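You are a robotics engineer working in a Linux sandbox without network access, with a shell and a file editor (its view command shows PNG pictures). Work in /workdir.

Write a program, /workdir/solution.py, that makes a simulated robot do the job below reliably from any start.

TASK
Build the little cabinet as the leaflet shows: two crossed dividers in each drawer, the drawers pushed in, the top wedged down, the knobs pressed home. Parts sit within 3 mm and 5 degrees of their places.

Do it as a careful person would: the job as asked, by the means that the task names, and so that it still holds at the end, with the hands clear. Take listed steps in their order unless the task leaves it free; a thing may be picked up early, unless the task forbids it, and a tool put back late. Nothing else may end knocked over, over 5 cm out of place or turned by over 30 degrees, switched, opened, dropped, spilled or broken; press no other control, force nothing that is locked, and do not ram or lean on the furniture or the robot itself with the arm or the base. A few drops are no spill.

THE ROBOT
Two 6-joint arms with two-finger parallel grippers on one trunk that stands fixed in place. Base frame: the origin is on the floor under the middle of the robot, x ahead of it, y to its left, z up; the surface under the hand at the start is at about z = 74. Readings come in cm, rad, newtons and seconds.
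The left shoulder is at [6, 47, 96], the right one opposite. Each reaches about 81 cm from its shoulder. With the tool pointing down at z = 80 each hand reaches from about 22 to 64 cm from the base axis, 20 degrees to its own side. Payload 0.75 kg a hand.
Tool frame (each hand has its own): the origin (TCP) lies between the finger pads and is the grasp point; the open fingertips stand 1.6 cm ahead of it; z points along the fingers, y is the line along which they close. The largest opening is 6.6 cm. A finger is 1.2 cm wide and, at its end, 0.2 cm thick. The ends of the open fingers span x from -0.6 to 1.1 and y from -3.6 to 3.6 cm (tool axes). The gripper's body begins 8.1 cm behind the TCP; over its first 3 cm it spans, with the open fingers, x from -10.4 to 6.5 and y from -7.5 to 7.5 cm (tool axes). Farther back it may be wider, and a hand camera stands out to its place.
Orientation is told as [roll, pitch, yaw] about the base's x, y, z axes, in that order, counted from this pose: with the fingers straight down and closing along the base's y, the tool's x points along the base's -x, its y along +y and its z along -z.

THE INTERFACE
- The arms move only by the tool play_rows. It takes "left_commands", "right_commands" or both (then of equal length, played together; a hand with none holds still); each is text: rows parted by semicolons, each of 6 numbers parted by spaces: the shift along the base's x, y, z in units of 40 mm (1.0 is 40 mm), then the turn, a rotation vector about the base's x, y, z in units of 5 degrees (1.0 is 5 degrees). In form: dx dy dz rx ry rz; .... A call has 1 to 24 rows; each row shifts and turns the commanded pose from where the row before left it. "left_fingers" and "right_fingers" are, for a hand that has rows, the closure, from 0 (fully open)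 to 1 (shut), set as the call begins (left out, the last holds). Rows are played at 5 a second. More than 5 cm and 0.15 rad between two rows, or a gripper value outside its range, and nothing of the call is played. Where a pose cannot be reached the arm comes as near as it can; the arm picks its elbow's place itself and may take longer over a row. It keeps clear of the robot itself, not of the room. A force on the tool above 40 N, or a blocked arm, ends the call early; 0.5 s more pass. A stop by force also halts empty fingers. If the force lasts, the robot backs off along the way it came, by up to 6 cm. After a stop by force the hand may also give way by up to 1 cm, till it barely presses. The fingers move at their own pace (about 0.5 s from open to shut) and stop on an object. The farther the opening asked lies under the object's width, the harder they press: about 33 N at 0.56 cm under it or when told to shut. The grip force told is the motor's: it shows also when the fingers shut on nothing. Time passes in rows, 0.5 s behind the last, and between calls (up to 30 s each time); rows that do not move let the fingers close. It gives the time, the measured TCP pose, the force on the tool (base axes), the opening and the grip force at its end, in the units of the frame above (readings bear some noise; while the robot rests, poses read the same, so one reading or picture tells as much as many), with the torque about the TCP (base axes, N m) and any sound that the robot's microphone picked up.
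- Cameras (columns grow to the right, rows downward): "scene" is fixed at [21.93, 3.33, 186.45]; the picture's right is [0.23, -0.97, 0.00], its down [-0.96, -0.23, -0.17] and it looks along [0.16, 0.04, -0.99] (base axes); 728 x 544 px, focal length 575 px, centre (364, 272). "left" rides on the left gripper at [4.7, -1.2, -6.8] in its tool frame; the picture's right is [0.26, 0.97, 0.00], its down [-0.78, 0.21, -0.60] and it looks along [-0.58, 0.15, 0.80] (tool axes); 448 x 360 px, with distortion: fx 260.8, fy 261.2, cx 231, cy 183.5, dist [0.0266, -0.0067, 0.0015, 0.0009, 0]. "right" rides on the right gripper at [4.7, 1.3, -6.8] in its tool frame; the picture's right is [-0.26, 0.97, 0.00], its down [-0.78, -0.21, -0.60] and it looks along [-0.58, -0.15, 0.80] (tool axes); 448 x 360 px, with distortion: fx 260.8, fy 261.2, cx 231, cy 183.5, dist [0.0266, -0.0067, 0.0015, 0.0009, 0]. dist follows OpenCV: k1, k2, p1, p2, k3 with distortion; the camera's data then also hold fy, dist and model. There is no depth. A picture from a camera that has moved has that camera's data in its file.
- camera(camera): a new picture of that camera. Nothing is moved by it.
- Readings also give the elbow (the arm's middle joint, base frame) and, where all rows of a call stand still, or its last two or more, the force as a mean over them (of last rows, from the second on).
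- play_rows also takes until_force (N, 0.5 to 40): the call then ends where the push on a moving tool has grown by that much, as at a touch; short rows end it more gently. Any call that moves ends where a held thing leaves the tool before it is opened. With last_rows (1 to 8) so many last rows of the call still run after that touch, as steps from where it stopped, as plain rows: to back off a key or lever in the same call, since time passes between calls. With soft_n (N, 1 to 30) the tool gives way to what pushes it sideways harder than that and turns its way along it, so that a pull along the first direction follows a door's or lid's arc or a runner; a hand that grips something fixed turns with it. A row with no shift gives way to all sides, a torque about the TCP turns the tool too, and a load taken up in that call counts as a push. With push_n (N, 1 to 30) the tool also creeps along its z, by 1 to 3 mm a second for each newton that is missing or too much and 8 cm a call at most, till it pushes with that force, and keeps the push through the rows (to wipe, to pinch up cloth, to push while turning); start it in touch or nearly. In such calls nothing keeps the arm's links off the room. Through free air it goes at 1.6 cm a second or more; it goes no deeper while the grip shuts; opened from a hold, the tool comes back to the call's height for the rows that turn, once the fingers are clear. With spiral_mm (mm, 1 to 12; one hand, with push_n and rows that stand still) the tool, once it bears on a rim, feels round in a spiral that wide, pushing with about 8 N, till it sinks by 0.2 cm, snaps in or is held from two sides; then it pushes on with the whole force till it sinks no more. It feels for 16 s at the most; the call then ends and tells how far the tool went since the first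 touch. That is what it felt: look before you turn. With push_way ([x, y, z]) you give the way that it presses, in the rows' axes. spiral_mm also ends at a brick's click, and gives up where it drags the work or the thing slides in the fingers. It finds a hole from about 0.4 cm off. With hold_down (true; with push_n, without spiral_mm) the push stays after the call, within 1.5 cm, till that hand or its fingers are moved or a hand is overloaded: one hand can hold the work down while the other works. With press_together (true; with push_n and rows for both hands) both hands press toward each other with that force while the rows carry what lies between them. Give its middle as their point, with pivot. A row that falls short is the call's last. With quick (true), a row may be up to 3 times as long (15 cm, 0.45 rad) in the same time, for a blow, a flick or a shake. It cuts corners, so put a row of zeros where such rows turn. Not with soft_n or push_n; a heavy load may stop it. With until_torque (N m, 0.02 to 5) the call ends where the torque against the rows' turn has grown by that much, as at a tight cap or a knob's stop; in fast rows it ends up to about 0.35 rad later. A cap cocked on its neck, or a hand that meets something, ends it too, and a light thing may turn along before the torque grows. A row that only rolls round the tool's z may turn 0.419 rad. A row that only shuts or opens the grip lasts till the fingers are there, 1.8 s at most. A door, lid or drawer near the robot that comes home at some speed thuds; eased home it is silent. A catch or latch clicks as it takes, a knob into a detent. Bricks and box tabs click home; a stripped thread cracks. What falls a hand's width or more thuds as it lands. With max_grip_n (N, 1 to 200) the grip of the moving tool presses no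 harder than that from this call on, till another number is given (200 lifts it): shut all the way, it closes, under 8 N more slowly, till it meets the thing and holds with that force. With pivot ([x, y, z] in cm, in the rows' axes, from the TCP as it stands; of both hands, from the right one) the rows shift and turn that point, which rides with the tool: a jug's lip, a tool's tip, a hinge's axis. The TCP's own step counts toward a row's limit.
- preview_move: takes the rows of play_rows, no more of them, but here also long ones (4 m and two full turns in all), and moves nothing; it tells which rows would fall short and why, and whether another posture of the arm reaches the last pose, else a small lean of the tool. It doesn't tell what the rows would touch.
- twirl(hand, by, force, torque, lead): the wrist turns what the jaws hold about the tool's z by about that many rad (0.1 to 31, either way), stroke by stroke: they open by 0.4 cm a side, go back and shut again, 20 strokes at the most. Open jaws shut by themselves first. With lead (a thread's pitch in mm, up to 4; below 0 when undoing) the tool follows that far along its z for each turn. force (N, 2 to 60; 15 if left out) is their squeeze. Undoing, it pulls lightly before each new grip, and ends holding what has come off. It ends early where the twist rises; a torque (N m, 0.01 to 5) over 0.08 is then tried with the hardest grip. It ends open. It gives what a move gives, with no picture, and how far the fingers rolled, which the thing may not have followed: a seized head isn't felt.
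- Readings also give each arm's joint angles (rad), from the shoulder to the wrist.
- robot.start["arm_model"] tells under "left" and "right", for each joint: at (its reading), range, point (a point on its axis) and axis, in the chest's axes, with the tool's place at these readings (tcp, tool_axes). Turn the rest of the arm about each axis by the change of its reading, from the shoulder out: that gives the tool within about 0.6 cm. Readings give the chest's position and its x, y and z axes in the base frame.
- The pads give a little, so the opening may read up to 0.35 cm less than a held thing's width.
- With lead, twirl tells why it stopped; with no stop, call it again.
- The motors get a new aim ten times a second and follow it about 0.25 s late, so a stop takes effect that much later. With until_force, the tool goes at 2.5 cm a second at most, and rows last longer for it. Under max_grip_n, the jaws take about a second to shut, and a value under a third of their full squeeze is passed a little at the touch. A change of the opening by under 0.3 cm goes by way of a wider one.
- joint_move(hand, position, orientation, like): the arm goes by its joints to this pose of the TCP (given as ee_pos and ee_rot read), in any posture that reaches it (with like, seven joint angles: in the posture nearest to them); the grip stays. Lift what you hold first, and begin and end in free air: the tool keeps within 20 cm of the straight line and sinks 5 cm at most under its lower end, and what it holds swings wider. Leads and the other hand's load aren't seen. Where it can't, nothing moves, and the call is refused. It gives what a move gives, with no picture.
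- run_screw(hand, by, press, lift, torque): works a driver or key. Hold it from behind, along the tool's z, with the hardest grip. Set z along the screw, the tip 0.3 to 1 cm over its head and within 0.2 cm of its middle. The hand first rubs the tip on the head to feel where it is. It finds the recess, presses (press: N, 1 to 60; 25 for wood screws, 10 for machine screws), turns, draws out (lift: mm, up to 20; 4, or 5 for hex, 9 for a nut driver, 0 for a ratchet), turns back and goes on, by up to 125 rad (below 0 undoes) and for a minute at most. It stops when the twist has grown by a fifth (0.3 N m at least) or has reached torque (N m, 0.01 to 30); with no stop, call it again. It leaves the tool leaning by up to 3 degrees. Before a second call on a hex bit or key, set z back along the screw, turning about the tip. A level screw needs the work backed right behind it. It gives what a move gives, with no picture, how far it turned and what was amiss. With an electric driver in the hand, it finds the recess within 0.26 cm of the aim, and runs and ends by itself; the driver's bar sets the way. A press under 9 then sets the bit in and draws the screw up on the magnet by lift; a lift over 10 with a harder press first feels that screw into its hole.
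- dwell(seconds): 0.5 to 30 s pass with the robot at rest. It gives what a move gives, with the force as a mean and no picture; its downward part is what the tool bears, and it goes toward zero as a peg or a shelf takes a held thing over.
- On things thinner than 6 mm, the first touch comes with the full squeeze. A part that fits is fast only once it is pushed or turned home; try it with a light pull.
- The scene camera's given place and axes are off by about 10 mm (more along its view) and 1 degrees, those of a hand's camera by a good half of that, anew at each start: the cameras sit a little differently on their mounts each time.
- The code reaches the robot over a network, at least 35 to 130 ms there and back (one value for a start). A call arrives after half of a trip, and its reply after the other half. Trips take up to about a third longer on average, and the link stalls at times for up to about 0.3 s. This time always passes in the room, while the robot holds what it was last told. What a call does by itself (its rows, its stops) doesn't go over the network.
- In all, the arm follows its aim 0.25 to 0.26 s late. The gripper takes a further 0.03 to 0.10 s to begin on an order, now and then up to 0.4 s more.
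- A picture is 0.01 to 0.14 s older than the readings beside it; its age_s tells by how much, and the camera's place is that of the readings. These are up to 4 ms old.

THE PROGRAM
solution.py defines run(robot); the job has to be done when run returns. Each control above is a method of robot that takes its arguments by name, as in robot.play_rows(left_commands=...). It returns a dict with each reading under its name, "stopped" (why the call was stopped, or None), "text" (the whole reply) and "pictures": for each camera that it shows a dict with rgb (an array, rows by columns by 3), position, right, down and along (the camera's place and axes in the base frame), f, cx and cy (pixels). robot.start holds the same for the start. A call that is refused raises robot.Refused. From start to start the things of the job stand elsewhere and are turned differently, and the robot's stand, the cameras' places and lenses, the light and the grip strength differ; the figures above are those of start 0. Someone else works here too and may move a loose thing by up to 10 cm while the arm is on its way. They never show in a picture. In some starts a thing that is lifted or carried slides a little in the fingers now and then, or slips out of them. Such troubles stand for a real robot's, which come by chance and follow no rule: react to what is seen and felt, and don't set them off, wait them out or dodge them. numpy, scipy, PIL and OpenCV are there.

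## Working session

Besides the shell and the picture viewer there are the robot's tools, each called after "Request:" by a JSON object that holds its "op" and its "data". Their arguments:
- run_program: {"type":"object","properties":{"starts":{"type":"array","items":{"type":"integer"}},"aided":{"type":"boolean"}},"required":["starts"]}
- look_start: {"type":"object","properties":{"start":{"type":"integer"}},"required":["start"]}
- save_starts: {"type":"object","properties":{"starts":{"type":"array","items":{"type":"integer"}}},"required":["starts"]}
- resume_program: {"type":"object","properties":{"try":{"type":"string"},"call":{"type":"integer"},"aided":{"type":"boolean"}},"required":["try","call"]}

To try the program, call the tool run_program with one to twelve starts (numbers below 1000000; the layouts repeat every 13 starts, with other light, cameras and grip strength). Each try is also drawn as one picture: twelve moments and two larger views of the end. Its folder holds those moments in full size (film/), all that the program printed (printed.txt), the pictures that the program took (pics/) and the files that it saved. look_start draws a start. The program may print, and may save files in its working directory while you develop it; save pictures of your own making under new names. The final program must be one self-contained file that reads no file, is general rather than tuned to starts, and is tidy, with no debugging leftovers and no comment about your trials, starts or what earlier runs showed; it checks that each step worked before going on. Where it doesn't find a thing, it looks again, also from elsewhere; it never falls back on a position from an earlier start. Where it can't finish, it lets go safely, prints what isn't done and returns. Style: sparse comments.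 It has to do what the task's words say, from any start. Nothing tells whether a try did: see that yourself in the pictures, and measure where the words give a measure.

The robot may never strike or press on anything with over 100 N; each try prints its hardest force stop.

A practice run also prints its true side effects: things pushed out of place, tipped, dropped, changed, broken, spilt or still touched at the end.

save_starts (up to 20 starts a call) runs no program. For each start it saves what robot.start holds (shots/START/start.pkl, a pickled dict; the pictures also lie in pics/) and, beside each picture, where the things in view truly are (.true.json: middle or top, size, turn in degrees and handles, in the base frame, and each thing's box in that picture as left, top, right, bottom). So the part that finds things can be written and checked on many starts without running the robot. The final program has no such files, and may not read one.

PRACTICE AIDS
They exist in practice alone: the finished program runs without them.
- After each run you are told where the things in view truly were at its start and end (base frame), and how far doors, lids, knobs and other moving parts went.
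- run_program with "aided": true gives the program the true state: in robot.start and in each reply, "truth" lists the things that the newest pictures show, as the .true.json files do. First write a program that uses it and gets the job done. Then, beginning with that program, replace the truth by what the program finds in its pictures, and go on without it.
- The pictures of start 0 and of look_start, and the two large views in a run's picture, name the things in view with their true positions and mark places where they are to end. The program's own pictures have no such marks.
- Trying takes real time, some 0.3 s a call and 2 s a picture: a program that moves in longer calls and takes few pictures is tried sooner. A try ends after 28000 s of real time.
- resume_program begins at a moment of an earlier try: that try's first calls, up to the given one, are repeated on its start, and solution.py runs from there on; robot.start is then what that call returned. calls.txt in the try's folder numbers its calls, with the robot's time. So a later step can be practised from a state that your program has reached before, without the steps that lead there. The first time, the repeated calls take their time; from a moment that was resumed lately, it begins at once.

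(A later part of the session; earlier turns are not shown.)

```bash
cd /workdir; cat src/e_vision.py src/f_find.py
```

```text
DIRECTIONS = 12


def spread(shift, turn):
    """Covariance of a pose from the deviations of its shift and turn, in its own axes."""
    return np.diag(np.concatenate([np.broadcast_to(shift, 3), np.broadcast_to(turn, 3)]) ** 2 + 1e-8)


def on_table(shift, turn):
    return spread((shift, shift, 0), (0, 0, turn))


def spread_about(T, shift, turn):
    """The same, with the deviations told at the pose T within the frame."""
    carry = np.kron(np.eye(2), T[:3, :3])
    carry[:3, 3:] = skew(T[:3, 3]) @ T[:3, :3]
    return carry @ spread(shift, turn) @ carry.T


class Frame:
    """A pose that rides on its parent, with the shape that stands there, if any."""

    def __init__(self, local, parent=None, shape=None, name=""):
        self.local, self.parent, self.shape, self.name = local, parent, shape, name

    @property
    def T(self):
        return self.local if self.parent is None else self.parent.T @ self.local

    @property
    def place(self):
        return self.T[:3, 3]

    def put(self, T, parent=None):
        self.local, self.parent = T if parent is None else inv(parent.T) @ T, parent

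    @property
    def root(self):
        return self if self.parent is None else self.parent.root

    def rides_on(self, other):
        return self is other or (self.parent is not None and self.parent.rides_on(other))

    def nudge(self, twist):
        self.local = self.local @ pose(twist[:3], rot(twist[3:]))

    def twist_to(self, local):
        step = inv(self.local) @ local
        return np.concatenate([step[:3, 3], rotvec(step[:3, :3])])


def given_pose(picture):
    u, _, v = np.linalg.svd(np.array([picture["right"], picture["down"], picture["along"]], float).T)
    return pose(picture["position"], u @ v)


def edge_maps(image):
    """For each direction, how much of an edge runs that way through each pixel."""
    gx, gy = (cv2.Sobel(image, cv2.CV_32F, *order) / 8 for order in ((1, 0), (0, 1)))
    xx, xy, yy = (cv2.GaussianBlur(cv2.transform(a * b, np.ones((1, 3))), (0, 0), 0.8)
                  for a, b in ((gx, gx), (gx, gy), (gy, gy)))
    maps = []
    for k in range(DIRECTIONS):
        c, s = math.cos(k * math.pi / DIRECTIONS), math.sin(k * math.pi / DIRECTIONS)
        across = np.maximum(xx * (s * s) - xy * (2 * s * c) + yy * (c * c), 0)
        edge = np.maximum(np.sqrt(across) - 1.5 * np.sqrt(np.maximum(xx + yy - across, 0)), 0) ** 2
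        maps.append((255 * edge / (edge + 36)).astype(np.uint8))
    return maps


def widened(maps, blur):
    kernel = np.ones((2 * blur - 1,) * 2, np.uint8)
    return np.array([cv2.GaussianBlur(cv2.dilate(m, kernel), (0, 0), 0.6 * blur) for m in maps])


def direction_index(rise, run):
    return np.round(np.arctan2(rise, run) * DIRECTIONS / math.pi).astype(int) % DIRECTIONS


class View:
    """A picture, the frame of its camera, and the robot's own parts that stand in the way."""

    def __init__(self, picture, frame, blockers=()):
        self.frame, self.blockers = frame, list(blockers)
        self.rgb = np.asarray(picture["rgb"])
        self.focal = vec(picture["f"], picture.get("fy") or picture["f"])
        self.centre = vec(picture["cx"], picture["cy"])
        self.dist = np.zeros(5) if picture.get("dist") is None else np.array(picture["dist"], float)
        self.size = vec(*self.rgb.shape[1::-1])
        self.image = cv2.GaussianBlur(self.rgb.astype(np.float32), (0, 0), 0.7)
        self.image *= 110 / max(50.0, float(np.percentile(self.image, 65)))
        self._maps = {}

    def lens(self, points):
        depth = np.maximum(points[..., 2], 0.1)
        x, y = points[..., 0] / depth, points[..., 1] / depth
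        k1, k2, p1, p2, k3 = self.dist
        r2 = np.minimum(x * x + y * y, 2.0)
        gain = 1 + r2 * (k1 + r2 * (k2 + r2 * k3))
        return np.stack([x * gain + 2 * p1 * x * y + p2 * (r2 + 2 * x * x),
                         y * gain + p1 * (r2 + 2 * y * y) + 2 * p2 * x * y], -1) * self.focal + self.centre

    def project(self, points):
        return self.lens(apply(inv(self.frame.T), points))

    def rays(self, pixels):
        K = np.array([[self.focal[0], 0, self.centre[0]], [0, self.focal[1], self.centre[1]], [0, 0, 1]])
        plain = cv2.undistortPoints(np.asarray(pixels, float).reshape(-1, 1, 2), K, self.dist).reshape(-1, 2)
        return np.column_stack([plain, np.ones(len(plain))]) @ self.frame.T[:3, :3].T

    def on_level(self, pixels, z):
        eye, rays = self.frame.place, self.rays(pixels)
        return eye + rays * ((z - eye[2]) / np.minimum(rays[:, 2], -1e-3))[:, None]

    def sees(self, points, things, margin=0.12):
        T = self.frame.T
        local = apply(inv(T), points)
        pixels = self.lens(local)
        seen = (local[:, 2] > 3.3) & np.all((pixels > 3) & (pixels < self.size - 4), 1)
        for group, grow in ((self.blockers, margin), (things, -0.006)):
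            for thing in group:
                if seen.any():
                    back = inv(thing.T)
                    seen[seen] = ~thing.shape.hides(apply(back, T[:3, 3]), apply(back, points[seen]), grow)
        return seen

    def maps(self, blur):
        if blur not in self._maps:
            if 0 not in self._maps:
                self._maps[0] = edge_maps(self.image)
            self._maps[blur] = widened(self._maps[0], blur)
        return self._maps[blur]

    def crossings(self, pixels, along, reach, keep=3):
        """Offsets and strengths of the strongest picture edges across each sample."""
        across = along[:, ::-1] * (-1, 1)
        steps = np.arange(-reach - 1, reach + 1.01, 0.5)
        profile = 0
        for k in (-1.5, 0, 1.5):
            grid = (pixels[:, None] + across[:, None] * steps[:, None] + along[:, None] * k).astype(np.float32)
            profile = profile + cv2.remap(self.image, grid[..., 0], grid[..., 1], cv2.INTER_LINEAR,
                                          borderMode=cv2.BORDER_REPLICATE) / 3
        slope = np.linalg.norm(profile[:, 2:] - profile[:, :-2], axis=2)
        before, here, after = slope[:, :-2], slope[:, 1:-1], slope[:, 2:]
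        peaks = np.where((here >= after) & (here > before), here, 0)
        offsets = steps[2:-2] + 0.25 * (before - after) / np.minimum(before - 2 * here + after, -1e-6)
        best = np.argsort(-peaks, 1)[:, :keep]
        strength = np.take_along_axis(peaks, best, 1)
        return np.where(strength > 0, np.take_along_axis(offsets, best, 1), 99), strength


class Outline:
    """Samples of the things' edges in one view, and how they move with the free frames."""

    def __init__(self, view, shown, things, free=(), step=5.0):
        self.view, self.shown = view, list(shown)
        T = view.frame.T
        points, ways, owner = [np.zeros((0, 3))], [np.zeros((0, 3))], [np.zeros(0, int)]
        for k, thing in enumerate(self.shown):
            M = thing.T
            p, w, _ = thing.shape.samples(apply(inv(M), T[:3, 3]), step / view.focal[0])
            points.append(apply(M, p)), ways.append(w @ M[:3, :3].T), owner.append(np.full(len(p), k))
        points, ways, owner = np.concatenate(points), np.concatenate(ways), np.concatenate(owner)
        seen = view.sees(points, things)
        points, ways, self.owner = points[seen], ways[seen], owner[seen]
        self.points, self.pixels = points, view.project(points)
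        slopes = np.stack([view.project(points + 0.001 * axis) - self.pixels for axis in np.eye(3)], -1) / 0.001
        along = np.einsum("nij,nj->ni", slopes, ways)
        self.along = along / np.maximum(np.linalg.norm(along, axis=1, keepdims=True), 1e-9)
        self.motion = np.zeros((len(points), 2, 6 * len(free)))
        for k, frame in enumerate(free):
            sense = np.array([t.rides_on(frame) for t in self.shown], float)[self.owner] - view.frame.rides_on(frame)
            M = frame.T
            turning = np.cross(M[:3, :3].T, (points - M[:3, 3])[:, None]).transpose(0, 2, 1)
            self.motion[:, :, 6 * k:6 * k + 6] = sense[:, None, None] * np.concatenate(
                [slopes @ M[:3, :3], slopes @ turning], 2)
        self.across = np.einsum("ni,nij->nj", self.along[:, ::-1] * (-1, 1), self.motion)

    def merit(self, twists, blur):
        """Summed edge evidence for each of many twists."""
        maps = self.view.maps(blur)
        way = direction_index(self.along[:, 1], self.along[:, 0])
        u = (twists @ self.motion[:, 0].T + self.pixels[:, 0] + 0.5).astype(int).clip(0, maps.shape[2] - 1)
        v = (twists @ self.motion[:, 1].T + self.pixels[:, 1] + 0.5).astype(int).clip(0, maps.shape[1] - 1)
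        return maps[way, v, u].sum(1) / 255


class Fit:
    """Moves the free frames, within their joint prior, till the shown things' edges match the views."""

    def __init__(self, views, shown, things, free, prior, step=5.0):
        self.views, self.shown, self.things, self.step = views, list(shown), list(things), step
        self.free, self.prior = list(free), prior
        self.origin = self.state()
        self.weight = np.linalg.inv(self.prior)
        self.covariance, self.support, self.score = self.prior, {}, 0.0

    def outlines(self, step):
        found = [Outline(view, self.shown, self.things, self.free, step) for view in self.views]
        return [o for o in found if len(o.pixels)]

    def pull(self):
        return np.concatenate([frame.twist_to(local) for frame, local in zip(self.free, self.origin)])

    def state(self):
        return [frame.local for frame in self.free]

    def restore(self, state=None):
        for frame, local in zip(self.free, state or self.origin):
            frame.local = local

    def step_by(self, twist):
        for k, frame in enumerate(self.free):
            frame.nudge(twist[6 * k:6 * k + 6])

    def refine(self, reaches=(5, 3, 2)):
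        for reach in reaches:
            outlines = self.outlines(self.step)
            if not outlines:
                self.support, self.score = {}, 0.0
                return self
            found = [o.view.crossings(o.pixels, o.along, reach) for o in outlines]
            offsets, strength = (np.concatenate(part) for part in zip(*found))
            trust = np.clip((strength - 1.5) / 9, 0, 1) * (0.3 + 0.7 * strength / (strength[:, :1] + 1e-6))
            J = np.concatenate([o.across for o in outlines])
            pull, twist, rows = self.pull(), np.zeros(J.shape[1]), np.arange(len(J))
            for scale in np.geomspace(0.7 * reach, max(0.5, 0.2 * reach), 6):
                weights = trust / (1 + ((offsets - (J @ twist)[:, None]) / scale) ** 2) ** 2
                pick = weights.argmax(1)
                w = 0.5 * weights[rows, pick]
                H = J.T @ (J * w[:, None]) + self.weight
                twist = np.linalg.solve(H, J.T @ (w * offsets[rows, pick]) + self.weight @ pull)
            self.step_by(twist)
        self.covariance = np.linalg.inv(H)
        hit = (np.clip((strength - 1.5) / 5, 0, 1) * np.exp(-0.5 * ((offsets - (J @ twist)[:, None]) / 0.7) ** 2)).max(1)
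        owner = np.concatenate([o.owner for o in outlines])
        self.support = {t: (float(hit[owner == k].mean()), int(np.sum(owner == k)))
                        for k, t in enumerate(self.shown) if np.any(owner == k)}
        pull = self.pull()
        self.score = float(np.sum(hit - 0.25) - 0.5 * pull @ self.weight @ pull)
        return self

    def doubt(self):
        """By how many pixels the edges of the least certain thing may be off."""
        worst = 0.0
        for o in self.outlines(2 * self.step):
            variance = np.sum((o.across @ self.prior) * o.across, 1)
            worst = max(worst, np.max(np.bincount(o.owner, variance) / np.maximum(np.bincount(o.owner), 1)))
        return math.sqrt(worst)

    def guesses(self, count, tries):
        """Twists, drawn from the prior and bred, under which many edges match."""
        outlines = self.outlines(1.7 * self.step)
        if not outlines:
            return []
        J = np.concatenate([o.across for o in outlines])
        root = np.linalg.cholesky(self.prior)
        seen = J @ root
        doubt = math.sqrt(np.mean(np.sum(seen ** 2, 1)))
        gains, axes = np.linalg.eigh(seen.T @ seen / len(J))
        gains = np.sqrt(np.maximum(gains, 1e-12))
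        rng = np.random.default_rng(0)
        flock = rng.normal(size=(tries, len(root))) * (gains > 0.3) * 1.3
        for blur in [b for b in (6, 4) if b < doubt] + [2, 1]:
            for _ in range(2):
                merit = sum(o.merit(flock @ (root @ axes).T, blur) for o in outlines) - 0.3 * np.sum(flock ** 2, 1)
                leaders, order = [], np.argsort(-merit)
                while len(order) and len(leaders) < 24:
                    leaders.append(flock[order[0]])
                    order = order[np.linalg.norm((flock[order] - leaders[-1]) * gains, axis=1) > blur + 0.5]
                noise = np.minimum(0.5 * blur / gains, 0.5) * (gains > 0.3)
                flock = np.concatenate([leaders, np.repeat(leaders, 40, 0) + rng.normal(
                    size=(40 * len(leaders), len(root))) * noise])
        return [root @ axes @ leader for leader in leaders[:count]]

    def search(self, count=3, tries=2500):
        start, results = self.state(), []
        for twist in [np.zeros(len(self.prior))] + self.guesses(count, tries):
            self.restore(start)
            self.step_by(twist)
            self.refine((4, 2))
            results.append((self.score, self.state()))
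        self.restore(max(results, key=lambda result: result[0])[1])
        return self.refine((3, 2))

    def match(self, thing, least=8):
        """Share of the thing's visible edges that were found."""
        share, count = self.support.get(thing, (0.0, 0))
        return share if count >= least else 0.0

    def overall(self, least=12):
        total = sum(count for _, count in self.support.values())
        return sum(share * count for share, count in self.support.values()) / total if total >= least else 0.0
CELL = 0.25
FIELD_X, FIELD_Y = np.arange(8, 92, CELL), np.arange(-68, 72, CELL)
FIELD = np.stack(np.meshgrid(FIELD_X, FIELD_Y, indexing="ij"), -1)
RIM = 44


def from_above(view, z):
    """The picture redrawn on the field's grid at one height, and where it has anything to show."""
    local = apply(inv(view.frame.T), np.dstack([FIELD, np.full(FIELD.shape[:2], z)]))
    pixels = view.lens(local).astype(np.float32)
    shown = (local[..., 2] > 1) & np.all((pixels > 2) & (pixels < view.size - 3), -1)
    return cv2.remap(view.image, pixels[..., 0], pixels[..., 1], cv2.INTER_LINEAR,
                     borderMode=cv2.BORDER_REPLICATE), shown


def cells_of(points):
    return (np.asarray(points)[..., :2] - FIELD[0, 0]) / CELL


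def paint(mask, points):
    hull = cv2.convexHull(np.round(cells_of(points)[:, ::-1].clip(-2000, 2000)).astype(np.int32))
    cv2.fillConvexPoly(mask, hull, 1)


def covered(view, things, z):
    """The cells at one height that the things hide from the view."""
    mask, eye = np.zeros(FIELD.shape[:2], np.uint8), view.frame.place
    for thing in things:
        for piece in thing.shape.pieces:
            rays = apply(thing.T, piece) - eye
            paint(mask, eye + rays * ((z - eye[2]) / np.minimum(rays[:, 2], -0.5))[:, None])
    return mask


def disc(radius):
    size = 2 * round(radius / CELL) + 1
    return cv2.getStructuringElement(cv2.MORPH_ELLIPSE, (size, size))


def peaks(score, count, apart):
    score = score.astype(np.float32)
    for _ in range(count):
        i, j = np.unravel_index(score.argmax(), score.shape)
        yield i, j, float(score[i, j])
        cv2.circle(score, (int(j), int(i)), int(apart), -1e9, -1)


def level_edges(members, count=90):
    """Samples of the upper, level edges of an assembly, and their directions, by height."""
    ends = np.concatenate([apply(m.T, m.shape.ends[m.shape.convex & np.any(
        m.shape.normals @ m.T[2, :3] > 0.9, 1)]) for m in members])
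    lengths = np.linalg.norm(ends[:, 1] - ends[:, 0], axis=1)
    marks = (np.arange(count) + 0.5) * lengths.sum() / count
    which = np.searchsorted(np.cumsum(lengths), marks)
    ways = (ends[:, 1] - ends[:, 0])[which] / lengths[which, None]
    points = ends[which, 1] - ways * (np.cumsum(lengths)[which] - marks)[:, None]
    levels = np.round(points[:, 2] * 2)
    return {points[levels == z, 2].mean(): (points[levels == z, :2], ways[levels == z, :2])
            for z in np.unique(levels) if np.sum(levels == z) > 5}


def flat_places(view, members, yaws, count, known=()):
    """Shifts and turns on the table under which an assembly, posed about the origin, matches the picture best."""
    rows, columns = (n - 2 * RIM for n in FIELD.shape[:2])
    sums = np.zeros((len(yaws), (rows + 1) // 2, (columns + 1) // 2), np.uint16)
    for level, (points, ways) in level_edges(members).items():
        maps = widened(edge_maps(from_above(view, level)[0]), 2)
        maps[:, cv2.dilate(covered(view, list(known) + view.blockers, level), disc(0.5)) > 0] = 60
        for total, yaw in zip(sums, yaws):
            R = rot(EZ * yaw)[:2, :2]
            cells = np.round(points @ R.T / CELL).astype(int).clip(-RIM, RIM) + RIM
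            for (i, j), k in zip(cells, direction_index(*(ways @ R.T).T)):
                total += maps[k, i:i + rows:2, j:j + columns:2]
    return [flat(*FIELD[RIM + 2 * i, RIM + 2 * j], 0, yaws[sums[:, i, j].argmax()])
            for i, j, _ in peaks(sums.max(0), count, 5)]


def unlike_table(image, free):
    """How much redder each cell is than the table, and how bright it is beside the table round it."""
    red, green = image[..., 0], image[..., 1]
    hue = cv2.GaussianBlur((red - green) / (red + green + 8), (0, 0), 0.6)
    middle = free & (np.abs(FIELD[..., 0] - 52) < 22) & (np.abs(FIELD[..., 1] - 5) < 48)
    off = hue - np.percentile(hue[middle if middle.sum() > 500 else free], 35)
    table = (free & (off < 0.03)).astype(np.float32)
    around = cv2.blur(green * table, (41, 41)) + 0.01 * np.median(green[table > 0])
    return off, green * (cv2.blur(table, (41, 41)) + 0.01) / around


def largest(mask):
    count, labels, stats, _ = cv2.connectedComponentsWithStats(mask.astype(np.uint8))
    return labels == (1 + stats[1:, cv2.CC_STAT_AREA].argmax() if count > 1 else 1)


def table_and_leaflet(view, things):
    """The cells of the table that things can lie on, and a prism round the leaflet."""
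    image, shown = from_above(view, TABLE)
    taken = cv2.dilate(covered(view, things, TABLE), disc(1)) > 0
    free = shown & ~taken & (cv2.dilate(covered(view, view.blockers, TABLE), disc(3)) == 0)
    off, _ = unlike_table(image, free)
    plain = cv2.morphologyEx((free & (off < 0.035)).astype(np.uint8), cv2.MORPH_OPEN, disc(0.75))
    table, leaflet = np.zeros_like(plain), np.zeros_like(plain)
    paint(table, FIELD[largest(cv2.morphologyEx(plain | taken, cv2.MORPH_CLOSE, disc(1.5)))])
    other = table & free & (plain == 0) & (FIELD[..., 0] > 58)
    outline = FIELD[largest(cv2.morphologyEx(other, cv2.MORPH_OPEN, disc(2.5)))]
    if len(outline) < 1500:
        return table > 0, None
    corners = cv2.approxPolyDP(cv2.convexHull(outline.astype(np.float32)), 1.2, True)[:, 0]
    paint(leaflet, corners)
    return (table > 0) & (cv2.dilate(leaflet, disc(1.5)) == 0), Shape(
        pieces=[[(x + 0.25 * rise, y, TABLE + rise) for x, y in corners for rise in (0, 30)]])


def dark_spots(view, things, table):
    """Small dark parts on the table, the plainest first: the place of each, and its yaw if it is long."""
    level, half = TABLE + 1.3, 14
    image, shown = from_above(view, level)
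    hidden = cv2.morphologyEx(cv2.dilate(covered(view, things, level), disc(0.25)), cv2.MORPH_CLOSE, disc(1))
    hidden |= cv2.dilate(covered(view, view.blockers, level), disc(2))
    free = shown & (cv2.erode(table.astype(np.uint8), disc(1)) > 0) & (hidden == 0)
    if free.sum() < 500:
        return []
    off, light = unlike_table(image, free)
    dark = np.pad(np.clip((off - 0.02) / 0.04, 0, 1) * np.clip((0.8 - light) / 0.2, 0, 1) * free, 3 * half)
    grid = np.mgrid[-half:half + 1, -half:half + 1] * CELL
    yaws, edges = [None], [np.hypot(*grid) - 1.05]
    for yaw in np.arange(12) * math.pi / 12:
        along, across = np.tensordot(rot(EZ * yaw)[:2, :2].T, grid, 1)
        yaws.append(yaw), edges.append(np.maximum(np.abs(along) - 2.2, np.abs(across) - 0.6))
    kernels = [((e < 0) / np.sum(e < 0) - 0.7 * (np.abs(e - 0.9) < 0.35) / np.sum(np.abs(e - 0.9) < 0.35))
               .astype(np.float32) for e in edges]
    dark, spots = dark.astype(np.float32), []
    for i, j, _ in peaks(cv2.blur(dark, (5, 5)), 16, 6):
        window = dark[max(i - 2 * half, 0):i + 2 * half + 1, max(j - 2 * half, 0):j + 2 * half + 1]
        scores = np.array([cv2.matchTemplate(window, kernel, cv2.TM_CCORR) for kernel in kernels])
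        k, di, dj = np.unravel_index(scores.argmax(), scores.shape)
        if scores.max() > 0.3:
            window[di:di + 2 * half + 1, dj:dj + 2 * half + 1] *= edges[k] > 0.45
            spots.append((scores.max(), FIELD[0, 0] + CELL * vec(i + di - 4 * half, j + dj - 4 * half), yaws[k]))
    return [(place, yaw) for _, place, yaw in sorted(spots, key=lambda spot: -spot[0])]
```

```bash
cd /workdir; cat src/i_survey.py; cat x_dev.py x3.py x4.py mk.sh; cat ed.py
```

```text
NAMES = {FOOT: "foot", TOP: "top", DRAWER: "drawer", SIDES[1]: "left side", SIDES[-1]: "right side", BACK: "back",
         LONG_DIVIDER: "long divider", SHORT_DIVIDER: "short divider", WEDGE: "wedge", KNOB: "knob",
         PANEL_RACK: "panel rack", DIVIDER_RACK: "divider rack", KNOB_BLOCK: "block"}
QUARTER = math.pi / 2
# The ways in which the small parts lie, the usual one first.
RESTS = {WEDGE: [resting(WEDGE, turn) for turn in (np.zeros(3), EX * QUARTER, -EX * QUARTER,
                                                   rotvec(rot(EY * 0.098) @ rot(EX * math.pi)))],
         KNOB: [resting(KNOB, EY * turn) for turn in (QUARTER, 0.385, -QUARTER)]}


def part(shape, local=None, parent=None):
    return Frame(resting(shape) if local is None else local, parent, shape, NAMES[shape])


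def panel_rack():
    rack = part(PANEL_RACK)
    return [rack, part(SIDES[1], pose((0, 6, 2.2)), rack), part(SIDES[-1], pose((0, -1.02, 2.2)), rack),
            part(BACK, moved(flat(0, -6.02, 0.55, -QUARTER), turn=0.037 * EX), rack)]


def divider_rack():
    rack = part(DIVIDER_RACK)
    return [rack] + [part((LONG_DIVIDER, SHORT_DIVIDER)[k % 2], pose((4.5 * k - 11.22, 0, 0.6)), rack) for k in range(6)]


def middle_of(thing):
    return apply(thing.T, thing.shape.middle)


class Survey(Bench):
    """Finds the parts and learns the errors of the cameras and the arms."""

    def all_of(self, *shapes):
        return [thing for thing in self.things if thing.shape in shapes]

    def the(self, shape):
        return self.all_of(shape)[0]

    def find_mounts(self):
        for arm in self.arms:
            view = View(self.robot.start["pictures"][arm.side], arm.camera)
            Fit([view], arm.fingers, arm.fingers, [arm.camera], spread((0.5, 0.5, 0.9), 0.007), 3).search(4, 4000)

    def spot(self, view, members, yaws, besides=(), count=4):
        """Puts an assembly where the scene picture shows it; tells how well it matches there."""
        root, results = members[0], []
        root.local = rest = resting(root.shape)
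        known = [thing for thing in self.things if thing not in members] + list(besides)
        for T in flat_places(view, members, np.array(yaws) * DEG, count, known):
            root.local = T @ rest
            fit = Fit([view], members, members + known, [root], lying(root.T, 0.6, 0.06), 3).refine((4, 3, 2))
            results.append((fit.score, fit.overall(), root.local))
        _, match, root.local = max(results, key=lambda result: result[0])
        return match

    def spot_plates(self, view):
        """The top and the foot have one outline, so both ways of telling them apart are tried."""
        results = []
        for shapes in ((TOP, FOOT), (FOOT, TOP)):
            first, second = plates = [part(shape) for shape in shapes]
            matches = [self.spot(view, [first], range(0, 180, 5)), self.spot(view, [second], range(0, 180, 5), [first])]
            results.append(list(zip(plates, matches)))
        return max(results, key=lambda result: sum(match for _, match in result))

    def find_large_parts(self, view):
        def keep(members, match):
            if match < 0.55:
                raise Trouble(f"the {members[0].name} is not to be seen")
            self.add(members[0], lying(members[0].T, 6, 0.2, 0.02, 0.002))
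            for member in members[1:]:
                self.add(member, spread(0.07, (0.015, 0.03 if member.shape is BACK else 0.01, 0.01)))
        self.things.clear()
        for members in ([part(DRAWER)] for _ in range(3)):
            keep(members, self.spot(view, members, range(0, 360, 5)))
        for plate, match in self.spot_plates(view):
            keep([plate], match)
        for members in (panel_rack(), divider_rack(), [part(KNOB_BLOCK)]):
            keep(members, self.spot(view, members, range(-20, 21, 5)))
        self.learn([view], near=True)

    def find_again(self, view, root):
        """Searches a scene picture for a large part that has been moved; tells whether it was found."""
        members, before = [root] + [thing for thing in self.things if thing.parent and thing.root is root], root.local
        if self.spot(view, members, yaw_of(before) / DEG + np.arange(-45, 46, 5)) < 0.6 or norm(root.place - before[:3, 3]) > 20:
            root.local = before
            return False
        self.belief.reset(root, lying(root.T, 0.3, 0.03, 0.02, 0.002))
        return True

    def astray(self, matches, limit):
        """The large parts on the table that do not match the pictures."""
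        return [thing for thing, share in matches.items() if share < limit and thing.parent is None and thing.shape not in RESTS]

    def check_scene(self):
        """Looks at the whole table and finds anew what has been moved; tells whether all was found."""
        view = self.view()
        found = [self.find_again(view, thing) for thing in self.astray(self.learn([view]), 0.4)]
        if any(found):
            self.learn([view], near=True)
        return all(found)

    def map_table(self, view):
        self.table, leaflet = table_and_leaflet(view, self.things)
        self.fixtures[1:] = [Frame(np.eye(4), None, leaflet)] if leaflet else []

    def candidates(self, view):
        """What may be a wedge or a knob in the view, the plainest first."""
        return [part(shape, flat(*place, 0, yaw or 0) @ RESTS[shape][0])
                for place, yaw in dark_spots(view, self.things, self.table) for shape in [KNOB if yaw is None else WEDGE]]

    def note_small_parts(self, view):
        self.spots = self.candidates(view)[:5 - len(self.all_of(WEDGE, KNOB))]

    def recognise(self, view, place):
        """The small part that a close view shows about a place, or None."""
        fits = []
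        for shape, rests in RESTS.items():
            for k, rest in enumerate(rests):
                for yaw in range(0, 360, 360 if shape is KNOB and k != 1 else 30):
                    thing = part(shape, flat(*place[:2], 0, yaw * DEG) @ rest)
                    fit = Fit([view], [thing], self.things + [thing], [thing], lying(thing.T, 0.6, 0.15), 2.5)
                    for twist in fit.guesses(1, 600):
                        fit.step_by(twist)
                        fits.append((fit.refine((4, 2)), 1.0 if k else 1.08))
        fits.sort(key=lambda entry: -entry[0].score * entry[1])
        fits = [(fit.search(2, 600), odds) for fit, odds in fits[:6]]
        if fits:
            best = max(fits, key=lambda entry: entry[0].score * entry[1])[0]
            if best.overall() > 0.55:
                return best.shown[0]
        return None

    def identify(self, spot):
        """Looks at a spot closely; gives the part that lies there, or None."""
        point = middle_of(spot)
        for arm in sorted(self.arms, key=lambda arm: norm(point - SHOULDER[arm.side])):
            across = spot.T[:3, 1] * (spot.shape is WEDGE)
            if arm.held is None and self.observe(arm, [spot], point, 15, lambda along: abs(along @ across) - 4 * abs(along[2] + 0.75)):
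                self.look(arm)
                thing = self.recognise(self.views[0], point)
                self.spots = [other for other in self.spots if norm(middle_of(other) - point) > 1]
                if thing:
                    self.add(thing, lying(thing.T, 0.3, 0.05, 0.02, 0.002))
                    self.learn(self.views, near=True)
                return thing
        return None

    def vantages(self, arm, point, distance):
        """Postures from which the hand's camera looks at the point, and the camera's pose at each."""
        for heading, lean, roll in itertools.product(range(0, 360, 30), (0, 22, 44, 66), (0, 60, 180, 300)):
            if lean or not roll:
                T = pose(R=tool_axes(heading * DEG, lean * DEG, roll * DEG))
                camera = T @ arm.camera.local
                T[:3, 3] = point - distance * camera[:3, 2] - camera[:3, 3]
                q = arm.solve(T) if camera[2, 2] < -0.15 else None
                if q is not None:
                    yield q, T @ arm.camera.local

    def observe(self, arm, subjects, point, distance=17.0, liking=lambda along: 0.0):
        """Brings a hand's camera to where it sees most of the subjects' edges near the point."""
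        near = [t for t in self.obstacles([arm.tool]) + self.other(arm).body
                if norm(middle_of(t) - point) < distance + t.shape.radius + 5]
        options = [(0.5 * strain(q[None]) + 0.02 * rows_between(arm.q, q) - liking(camera[:3, 2]) + extra, q, camera[:3, 3])
                   for scale, extra in ((1, 0), (1.4, 0.5)) for q, camera in self.vantages(arm, point, scale * distance)]
        rated = []
        for cost, q, eye in sorted(options, key=lambda option: option[0]):
            if len(rated) < 14 and self.clearance(arm, [q], None if arm.held else OPEN, self.cargo(arm))[0] > 1.5:
                for subject in subjects:
                    points = apply(subject.T, subject.shape.samples(apply(inv(subject.T), eye), 0.04)[0])
                    points = points[np.linalg.norm(points - point, axis=1) < 0.55 * distance]
                    for thing in near:
                        points = points[~thing.shape.hides(apply(inv(thing.T), eye), apply(inv(thing.T), points))]
                    cost -= math.log(len(points) + 1) / len(subjects)
                rated.append((cost, q))
        for _, q in sorted(rated, key=lambda option: option[0])[:3]:
            path = self.route(arm, q, None if arm.held else OPEN)
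            if path:
                self.run_along(arm, path, None if arm.held else OPEN)
                return True
        return False

    def find_arm_errors(self):
        """Looks at the parts from several sides with each hand."""
        foot, top, rack, dividers = map(self.the, (FOOT, TOP, PANEL_RACK, DIVIDER_RACK))
        drawers = sorted(self.all_of(DRAWER), key=lambda drawer: drawer.place[0])
        tours = {self.right: ((top, 20, 60), (foot, 80, 45), (rack, -20, 45), (top, 120, 70), (rack, 40, 70)),
                 self.left: ((drawers[1], -20, 60), (foot, -80, 45), (dividers, 20, 45), (drawers[0], -120, 70),
                             (drawers[2], -40, 70))}
        for arm, tour in tours.items():
            good = 0
            for thing, heading, dip in tour:
                wanted = rot(EZ * heading * DEG) @ rot(EY * dip * DEG) @ EX
                if self.observe(arm, [thing], thing.place + EZ * (8 if thing is rack else 1), 27 if good < 2 else 22,
                                lambda along: 6 * along @ wanted):
                    good += self.look(arm).get(thing, 0) > 0.5
            self.park(arm)
            if good < 3:
                raise Trouble(f"the {arm.side} hand's camera does not find the parts")
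import pickle, os, sys, time, traceback, io, json
np.set_printoptions(precision=2, suppress=True, linewidth=200)
_G = globals()
def _names():
    N = {}
    for k, v in list(_G.items()):
        if isinstance(v, Shape) or (isinstance(v, type) and v.__module__ == Shape.__module__): N.setdefault(id(v), k)
    for k in ('SIDES', 'FINGERS'):
        for s in (1, -1): N[id(_G[k][s])] = f'{k}[{s}]'
    return N
def save_state(obj, f, robot=None):
    N = _names()
    class P(pickle.Pickler):
        def persistent_id(self, o):
            if o is robot and o is not None: return 'ROBOT'
            return N.get(id(o))
    with open(f, 'wb') as h: P(h, 4).dump(obj)
def load_state(f, robot=None):
    class U(pickle.Unpickler):
        def persistent_load(self, k): return robot if k == 'ROBOT' else eval(k, _G)
    j = U(open(f, 'rb')).load()
    for a in j.arms: a.__dict__.setdefault('trail', []); a.__dict__.setdefault('adrift', False); a.__dict__.setdefault('angles', None)
    j.__dict__.setdefault('snaps', 0); j.__dict__.setdefault('fast', set())
    return j
def _vget(self):
    d = dict(self.__dict__); d.pop('image'); d['_maps'] = {}; return d
def _vset(self, d):
    self.__dict__.update(d)
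    self.image = cv2.GaussianBlur(self.rgb.astype(np.float32), (0, 0), 0.7)
    self.image *= 110 / max(50.0, float(np.percentile(self.image, 65)))
View.__getstate__, View.__setstate__ = _vget, _vset
def overlay(v, things, sc=1.4, step=4):
    im = cv2.resize(np.ascontiguousarray(v.rgb[:, :, ::-1]), None, fx=sc, fy=sc, interpolation=cv2.INTER_CUBIC)
    o = Outline(v, things, things, (), step)
    for p in (o.pixels + 0.5) * sc - 0.5: cv2.circle(im, (int(p[0] * 16), int(p[1] * 16)), 9, (255, 0, 0), -1, cv2.LINE_AA, 4)
    return im[::-1, ::-1].copy() if v.size[0] < 500 else im
def log(*a):
    with open('log.txt', 'a') as f: print(*a, file=f)
def start_number():
    try: return int(os.getcwd().split('start')[-1].split('/')[0].split('_')[0])
    except Exception: return None
_why = ['']
def _tinit(self, text): _why[0] = text; Exception.__init__(self, text)
Trouble.__init__ = _tinit
class Dev(Job):
    n = 0; looked = 0; calls = 0; t = 0.0; last = {}
    def take(self, reply):
        self.calls += 1; self.t = reply['time']; self.last = {k: v for k, v in reply.items() if k not in ('pictures', 'arm_model')}
        txt = reply.get('text', '')
        if reply.get('stopped') or any(w in txt.lower() for w in ('sound', 'click', 'thud', 'heard')):
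            log('   !!', self.calls - 1, reply.get('stopped'), [l[:120] for l in txt.splitlines() if not l.startswith(('left', 'right', 'chest', 'time', 'stop'))])
        return super().take(reply)
    def view(self, arm=None):
        self.calls += 1
        robot = self.robot; dev = self
        class Spy:
            def camera(s, camera):
                r = robot.camera(camera=camera); dev.truth = r.get('truth') or []; return r
        self.robot = Spy()
        try: return super().view(arm)
        finally: self.robot = robot
    truth = []
    def true_of(self, x):
        key = x.name.split()[-1]; key = {'drawer': 'drawer box'}.get(key, key)
        c = [t for t in self.truth if t['name'].endswith(key) and norm(vec(*t['centre']) - middle_of(x)) < 3 and (x.shape not in (LONG_DIVIDER, SHORT_DIVIDER) or t['name'] == x.name)]
        return min(c, key=lambda t: norm(vec(*t['centre']) - middle_of(x))) if c else None
    def versus(self, x, ref):
        t, r = self.true_of(x), ref and self.true_of(ref)
        if not t: return ''
        off = vec(*t['centre']) - middle_of(x) - ((vec(*r['centre']) - middle_of(ref)) * (1, 1, 0) if r else 0)
        z = apply(x.T, x.shape.corners)[:, 2]
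        return 'TRUE-bel mm %s%s z %s/%s tilt %s' % (np.round(10 * off @ x.T[:3, :3]).astype(int), '' if r else '*', t['foot_top_z'], np.round([z.min(), z.max()], 1), t.get('tilt'))
    def say(self, *a): log('%5.0f c%-4d' % (self.t, self.calls - 1), *a)
    def learn(self, views, near=False):
        self.n += 1; t = time.process_time(); self.looked = self.calls
        keep = getattr(self, 'views', None); self.views = views
        save_state(self, f'k{self.n:03d}.pkl', self.robot)
        before = {x: x.T for x in self.things}
        m = super().learn(views, near)
        for k, v in enumerate(views):
            im = overlay(v, self.things); cv2.putText(im, f'{self.n} t={self.t:.0f}', (5, 18), 0, 0.5, (0, 255, 255), 1)
            cv2.imwrite(f'o{self.n:03d}{"abc"[k]}.jpg', im)
        who = ''.join('L' if v.frame is self.left.camera else 'R' if v.frame is self.right.camera else 'S' for v in views)
        self.say(f' look {self.n}{who} {time.process_time() - t:.1f}s', ' '.join('%s %.2f(%.1f)' % (x.name.replace(' ', '_')[:8], s, 10 * np.linalg.norm(
            apply(x.T, x.shape.corners) - apply(before[x], x.shape.corners), axis=1).max()) for x, s in m.items() if s < 0.5 or np.abs(x.T - before[x]).max() > 0.035))
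        return m
    def force(self, arm): return np.array(self.last[arm.side + '_ft_force'])
    def lag(self, arm, seat):
        s, b = super().lag(arm, seat)
        if getattr(self, 'lastlag', None) != (self.calls, self.n): self.say('   lag %.2f/%.1f' % (s, seat.depth), 'beside', np.round(10 * b, 1), 'deg', np.round(rotvec((inv(seat.T) @ arm.held.T)[:3, :3]) / DEG, 1), 'F', self.force(arm), self.versus(arm.held, seat.parent) if self.looked == self.calls else '')
        self.lastlag = (self.calls, self.n)
        return s, b
    def grasp(self, thing, plan):
        T = thing.T @ plan.like @ plan.grip.T
        self.say('GRASP', thing.name, plan.arm.side, 'cost %.2f lean %.0f short %.1f' % (plan.cost, math.acos(min(1, -T[2, 2])) / DEG, plan.short), 'tip', apply(plan.grip.T, FINGER_TIP), 'z', plan.grip.T[:3, 2], 'x', plan.grip.T[:3, 0])
        super().grasp(thing, plan)
        D = thing.local @ plan.grip.T @ pose(FINGER_TIP)
        self.say('  closed gap', plan.arm.gap, 'grip', self.last[plan.arm.side + '_gripper_force'], 'off mm', 10 * (D[:3, 3] - FINGER_TIP))
    def face(self, thing, way, plan, *a):
        T = thing.T @ plan.grip.T
        self.say('FACE', thing.name, plan.arm.side, 'cost %.2f' % plan.cost, 'tip', apply(plan.grip.T, FINGER_TIP), 'z', plan.grip.T[:3, 2], 'x', plan.grip.T[:3, 0], 'strength %.0f' % plan.arm.strength(plan.arm.joints(T), thing.T[:3, :3] @ way))
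        super().face(thing, way, plan, *a)
    bearing = None
    def bear(self, arm, thing, way):
        self.bearing = apply(arm.tool.T, FINGER_TIP); self.say('BEAR', arm.side, 'strength %.1f' % arm.strength(arm.q, way))
        try: return super().bear(arm, thing, way)
        finally: self.bearing = None
    def play(self, arm, aims, gap=None):
        super().play(arm, aims, gap)
        if self.bearing is not None:
            self.say('   bear F', self.force(arm), 'moved', apply(arm.tool.T, FINGER_TIP) - self.bearing, 'other', self.force(self.other(arm)))
            if self.truth and self.spy:
                self.view(arm); self.say('      ', [(t['name'][-4:], t['centre']) for t in self.truth if t['name'] in ('drawer knob', 'cabinet foot', 'tusk wedge') and norm(vec(*t['centre'][:2]) - self.the(FOOT).place[:2]) < 12])
    spy = True
    def find_in_hand(self, arm):
        r = super().find_in_hand(arm)
        D = arm.held.local @ arm.plan.grip.T @ pose(FINGER_TIP)
        self.say('   in hand%s mm' % (' SLID' if r > 0.35 else ''), 10 * (D[:3, 3] - FINGER_TIP), 'deg', rotvec(D[:3, :3]) / DEG, 'gap', arm.gap, arm.held.name, self.versus(arm.held, None))
        return r
    def choose_site(self):
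        t = time.process_time(); T = super().choose_site(); self.say('SITE', T[:2, 3], round(yaw_of(T) / DEG), '%.0fs' % (time.process_time() - t)); return T
    def release(self, arm, *a):
        if not self.holds(arm): self.say('SLIPPED OUT', arm.held.name, arm.gap)
        super().release(arm, *a)
    def recover(self, afresh):
        self.say('RECOVER', afresh, self.why, [a.gap for a in self.arms]); print('(%s)' % self.why, end=' ')
        self.nrec += 1
        if self.nrec > self.maxrec: raise RuntimeError('too many')
        super().recover(afresh)
    nrec = 0; maxrec = 4
    @property
    def why(self): return _why[0]
    def step(self, name, f, *a):
        t = self.t; self.say('=====', name)
        try:
            r = f(*a) if name == 'begin' else self.attempt(f, *a); print(name, '%.0f' % (self.t - t), end='; '); self.checkpoint(name); return True
        except Trouble as e:
            print(name, 'TROUBLE', e, end='; '); self.say('TROUBLE', e, [a.gap for a in self.arms]); return False
        except Exception:
            print(name, 'CRASH', traceback.format_exc()[-400:] if self.nrec <= self.maxrec else ''); log(traceback.format_exc()); return False
    def checkpoint(self, name):
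        save_state(self, f'cp_{self.calls - 1:04d}_{name.replace(" ", "_")}.pkl', self.robot)
    def snap(self, arm, tag):
        v = self.view(arm); self.views = [v]; save_state(self, f's_{tag}.pkl', self.robot)
        cv2.imwrite(f's_{tag}.jpg', overlay(v, self.things))
def dev_steps(j):
    if not hasattr(j, 'D'): j.D = sorted(j.all_of(DRAWER), key=lambda d: d.place[0])
    D = j.D
    S = [('foot', j.set_foot), ('sideL', lambda: j.set_side(1)), ('sideR', lambda: j.set_side(-1)), ('back', j.set_back)]
    S += [(f'div{k}{"ls"[i]}', lambda d=d, sh=sh: j.set_divider(d, sh)) for k, d in enumerate(D) for i, sh in enumerate((LONG_DIVIDER, SHORT_DIVIDER))]
    S += [(f'drawer{k}', lambda k=k: j.set_drawer(D[k], k)) for k in range(3)] + [('top', j.set_top)]
    S += [(f'wedge{k}', lambda k=k: j.set_wedge(k)) for k in (1, -1)] + [(f'knob{k}', lambda d=d: j.set_knob(d)) for k, d in enumerate(D)]
    return S
def run(robot):
    cfg = json.load(open('/workdir/cfg.json'))
    if cfg.get('resume'):
        j = load_state(cfg['resume'], robot); j.n = 500
    else:
        j = Dev(robot)
        if not j.step('begin', j.begin): return
    S = dev_steps(j); names = [n for n, _ in S]
    for name, f in S[names.index(cfg.get('first', 'foot')):names.index(cfg.get('last', 'knob2')) + 1]:
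        if not j.step(name, f): return
def run(robot):
    cfg = json.load(open('/workdir/cfg.json'))
    j = load_state(cfg['resume'], robot); j.n = 500
    if cfg.get('learn'):
        Job.learn(j, j.views); j.take(robot.start)
        for a in j.arms: a.aim = forward(a.side, a.command(a.q, 0))[0]
    exec(cfg['code'], dict(globals(), j=j, robot=robot))
#!/bin/bash
cd /workdir; python3 build.py $(cd src; ls *.py | sed 's/.py//') "$@"
def sub(p,*pairs):
    p=p if '.' in p else [f for f in __import__('glob').glob('/workdir/src/'+p+'_*.py')][0]
    s=open(p).read()
    for a,b in zip(pairs[::2],pairs[1::2]):
        assert s.count(a)==1,(p,a,s.count(a))
        s=s.replace(a,b)
    open(p,'w').write(s)
def cut(p,a,b,new):
    p=p if '.' in p else [f for f in __import__('glob').glob('/workdir/src/'+p+'_*.py')][0]
    s=open(p).read();i=s.index(a);k=s.index(b,i) if b else len(s)
    open(p,'w').write(s[:i]+new+s[k:])
```

```bash
cd /workdir; cat /tmp/bash_jobs.1000/e2539264776a/stdout | cut -c1-600; cat dev.py; cat show.py
```

```text
  !! div no grip brings the long divider to its place
7 site [45.  2.] 0 sim 121 cpu 27 foot:l1.3 lefts:r1.3 right:r0.6 back:r3.5
8 site [44. -0.] 0 sim 755 cpu 87 foot:l1.7 lefts:r0.9 right:r0.5 back:r2.4 longd:l1.1 short:l1.0 longd:l0.8 short:l0.8 longd:l0.8 short:l0.8 drawe:l3.0 pushd:l1.2 drawe:l1.6 pushd:l0.8 drawe:l0.9 top:r0.6 wedge:r1.9 wedge:l1.6 wedge:r1.6 knob:r2.5 pusht:l0.5 F:r19.9 pushk:r2.4 pusht:l0.4 F:r20.0 knob:r1.8 pusht:l1.7 F:r19.7 pushk:r2.0 pusht:l0.4 F:r19.9 knob:r1.3 pusht:l0.6 F:r19.9 pushk:r1.9 pusht:l0.4 F:r20.0
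9 site [42.  2.] 0 sim 813 cpu 96 foot:l1.2 lefts:r1.0 right:r0.5 back:r2.3 longd:l1.0 short:l0.9 longd:l0.8 short:l0.8 longd:l0.8 short:l0.8 drawe:l3.0 pushd:l1.9 drawe:l1.6 pushd:l0.8 drawe:l1.1 drawe:l0.8 top:r0.6 wedge:r4.8 wedge:l1.8 wedge:r1.6 knob:r2.5 pusht:l0.4 F:r19.0 pushk:l2.3 pusht:r0.6 F:l20.7 knob:r2.1 pusht:l1.9 F:r19.0 pushk:l2.0 pusht:r0.6 F:l20.8 knob:r1.5 pusht:l0.8 F:r19.0 pushk:l1.7 pusht:r0.6 F:l20.7
10 site [44. 10.] 0 sim 858 cpu 78 foot:l1.5 lefts:l1.8 right:r0.7 back:r2.2 back:l0.8 longd:l1.8 short:l1.2 longd:l0.8 short:l0.8 longd:l0.8 short:l0.8 drawe:l3.0 pushd:l0.8 drawe:l1.5 pushd:l0.7 drawe:l0.5 top:l0.9 wedge:r3.1 wedge:l2.0 wedge:r1.6 knob:r3.2 pusht:l0.4 F:r15.2 pushk:l1.1 pusht:r1.8 F:l25.2 knob:r2.8 pusht:l0.5 F:r15.0 pushk:l0.8 pusht:r1.8 F:l25.2 knob:r2.6 pusht:l0.5 F:r15.1 pushk:l0.8 pusht:r1.8 F:l25.4
  !! wedge no grip brings the wedge to its place
11 site [44. 12.] 0 sim 576 cpu 56 foot:l1.2 lefts:l1.2 right:r0.9 back:r2.2 back:l0.6 longd:l1.0 short:l0.9 longd:l0.8 short:l0.8 longd:l0.8 short:l0.8 drawe:l2.9 pushd:l1.0 drawe:l1.5 pushd:l0.8 drawe:l0.5 top:l0.9 wedge:r2.3 wedge:l3.3 pushw:l1.3
  !! div no grip brings the long divider to its place
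12 site [42. 12.] -10 sim 184 cpu 36 foot:l1.4 lefts:l2.4 right:r1.0 back:r2.3 back:l0.6
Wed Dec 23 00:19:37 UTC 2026
import pickle,json,glob,sys,os,time
import numpy as np
np.set_printoptions(precision=3,suppress=True,linewidth=170)
for _f in sorted(glob.glob('/workdir/src/*.py')):
    exec(compile(open(_f).read(),_f,'exec'))
def loadpic(f):
    f=f.replace('.png','')
    p=json.load(open(f+'.json'));p['rgb']=cv2.imread(f+'.png')[:,:,::-1].copy();return p
def start(s): return pickle.load(open(f'/workdir/shots/{s}/start.pkl','rb'))
def truth(s):
    seen={}
    for c in ['scene','left','right']:
        for t in json.load(open(f'/workdir/shots/{s}/pics/000_{c}.true.json'))['things']: seen[(t['name'],tuple(t['centre']))]=t
    return [seen[k] for k in sorted(seen)]
def draw(v,shown,things=None,sc=1.4,step=4,col=(255,0,0)):
    im=cv2.resize(np.ascontiguousarray(v.rgb[:,:,::-1]),None,fx=sc,fy=sc,interpolation=cv2.INTER_CUBIC)
    o=Outline(v,shown,shown if things is None else things,(),step)
    for p in (o.pixels+0.5)*sc-0.5: cv2.circle(im,(int(p[0]*16),int(p[1]*16)),10,col,-1,cv2.LINE_AA,4)
    return im[::-1,::-1].copy() if v.size[0]<500 else im
def grid(ims,cols,out='/workdir/v/a.png'):
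    ims=list(ims)
    while len(ims)%cols: ims.append(ims[0]*0)
    cv2.imwrite(out,np.vstack([np.hstack(ims[i:i+cols]) for i in range(0,len(ims),cols)]))
def label(im,t):
    cv2.putText(im,str(t),(5,18),0,0.5,(0,255,255),1);return im
def true_world(s):
    W=[];tr=truth(s)
    for t in tr:
        x,y,z=t['centre'];a=(t['yaw']+90)*DEG;n=t['name']
        if n=='cabinet foot': W.append(Frame(flat(x,y,76.2,a),None,FOOT,'foot'))
        if n=='cabinet top': W.append(Frame(flat(x,y,74,a),None,TOP,'top'))
        if n=='drawer box': W.append(Frame(flat(x,y,74,a),None,DRAWER,'drawer'))
        if n=='cabinet back':
            R=Frame(flat(x,y+6.2,74),None,PANEL_RACK,'rack');W.append(R)
            W+=[Frame(pose((0,6,2.2)),R,SIDES[1],'sideL'),Frame(pose((0,-1,2.2)),R,SIDES[-1],'sideR'),Frame(pose((0,-6.0,0.55),rot(EX*0.037)@rot(EZ*-math.pi/2)),R,BACK,'back')]
    x,y,z=[t for t in tr if t['name']=='long divider'][0]['centre']
    R=Frame(flat(x+11.22,y,74),None,DIVIDER_RACK,'drack');W.append(R)
    W+=[Frame(pose((-11.22+4.5*i,0,0.6)),R,(LONG_DIVIDER,SHORT_DIVIDER)[i%2],'div') for i in range(6)]
    return W
def scatter(x,y,title='',w=300,h=220,c=None,yl=None,line=False):
    im=np.full((h,w,3),255,np.uint8);x=np.array(x,float);y=np.array(y,float)
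    x0,x1=x.min(),x.max()+1e-9;y0,y1=yl or (y.min(),y.max()+1e-9)
    P=np.c_[10+(x-x0)/(x1-x0)*(w-20),h-20-(y-y0)/(y1-y0)*(h-40)].astype(int)
    col=np.zeros((len(x),3)) if c is None else cv2.applyColorMap((255*(np.array(c,float)-np.min(c))/(np.ptp(np.array(c,float))+1e-9)).astype(np.uint8)[:,None],cv2.COLORMAP_JET)[:,0]
    for p,k in zip(P,col): cv2.circle(im,tuple(map(int,p)),2,tuple(map(int,k)),-1)
    if line: cv2.polylines(im,[P.astype(np.int32)],False,(0,0,0))
    cv2.putText(im,f'{title} y[{y0:.3g},{y1:.3g}]',(3,12),0,0.4,(0,0,200),1);cv2.putText(im,f'x[{x0:.3g},{x1:.3g}]',(3,h-4),0,0.4,(0,0,200),1)
    cv2.rectangle(im,(0,0),(w-1,h-1),(150,150,150));return im
exec(open('/workdir/x_dev.py').read())
def crop(v,p,half=30,sc=10,things=(),gamma=0.55,step=1.5):
    c=np.round(v.project(np.array(p,float))).astype(int)
    M=np.array([[sc,0,(half-c[0]+0.5)*sc-0.5],[0,sc,(half-c[1]+0.5)*sc-0.5]],float)
    im=cv2.warpAffine(np.ascontiguousarray(v.rgb[:,:,::-1]),M,(int(2*half*sc),)*2,flags=cv2.INTER_CUBIC)
    im=(255*(im/255.)**gamma).astype(np.uint8)
    if things:
        o=Outline(v,things,things,(),step)
        for q in o.pixels@M[:,:2].T+M[:,2]: cv2.circle(im,(int(q[0]*16),int(q[1]*16)),16,(255,0,0),-1,cv2.LINE_AA,4)
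    return im[::-1,::-1].copy()
import sys,cv2,numpy as np,glob
d=sys.argv[1];cols=int(sys.argv[2]);ims=[]
for n in sys.argv[3:]:
    fs=sorted(glob.glob(f'{d}/o{int(n):03d}*.jpg')) if n.isdigit() else sorted(glob.glob(f'{d}/{n}'))
    for f in fs: ims.append(cv2.resize(cv2.imread(f),(627,504)))
while len(ims)%cols: ims.append(ims[0]*0)
cv2.imwrite('/workdir/v/a.png',np.vstack([np.hstack(ims[i:i+cols]) for i in range(0,len(ims),cols)]))
```

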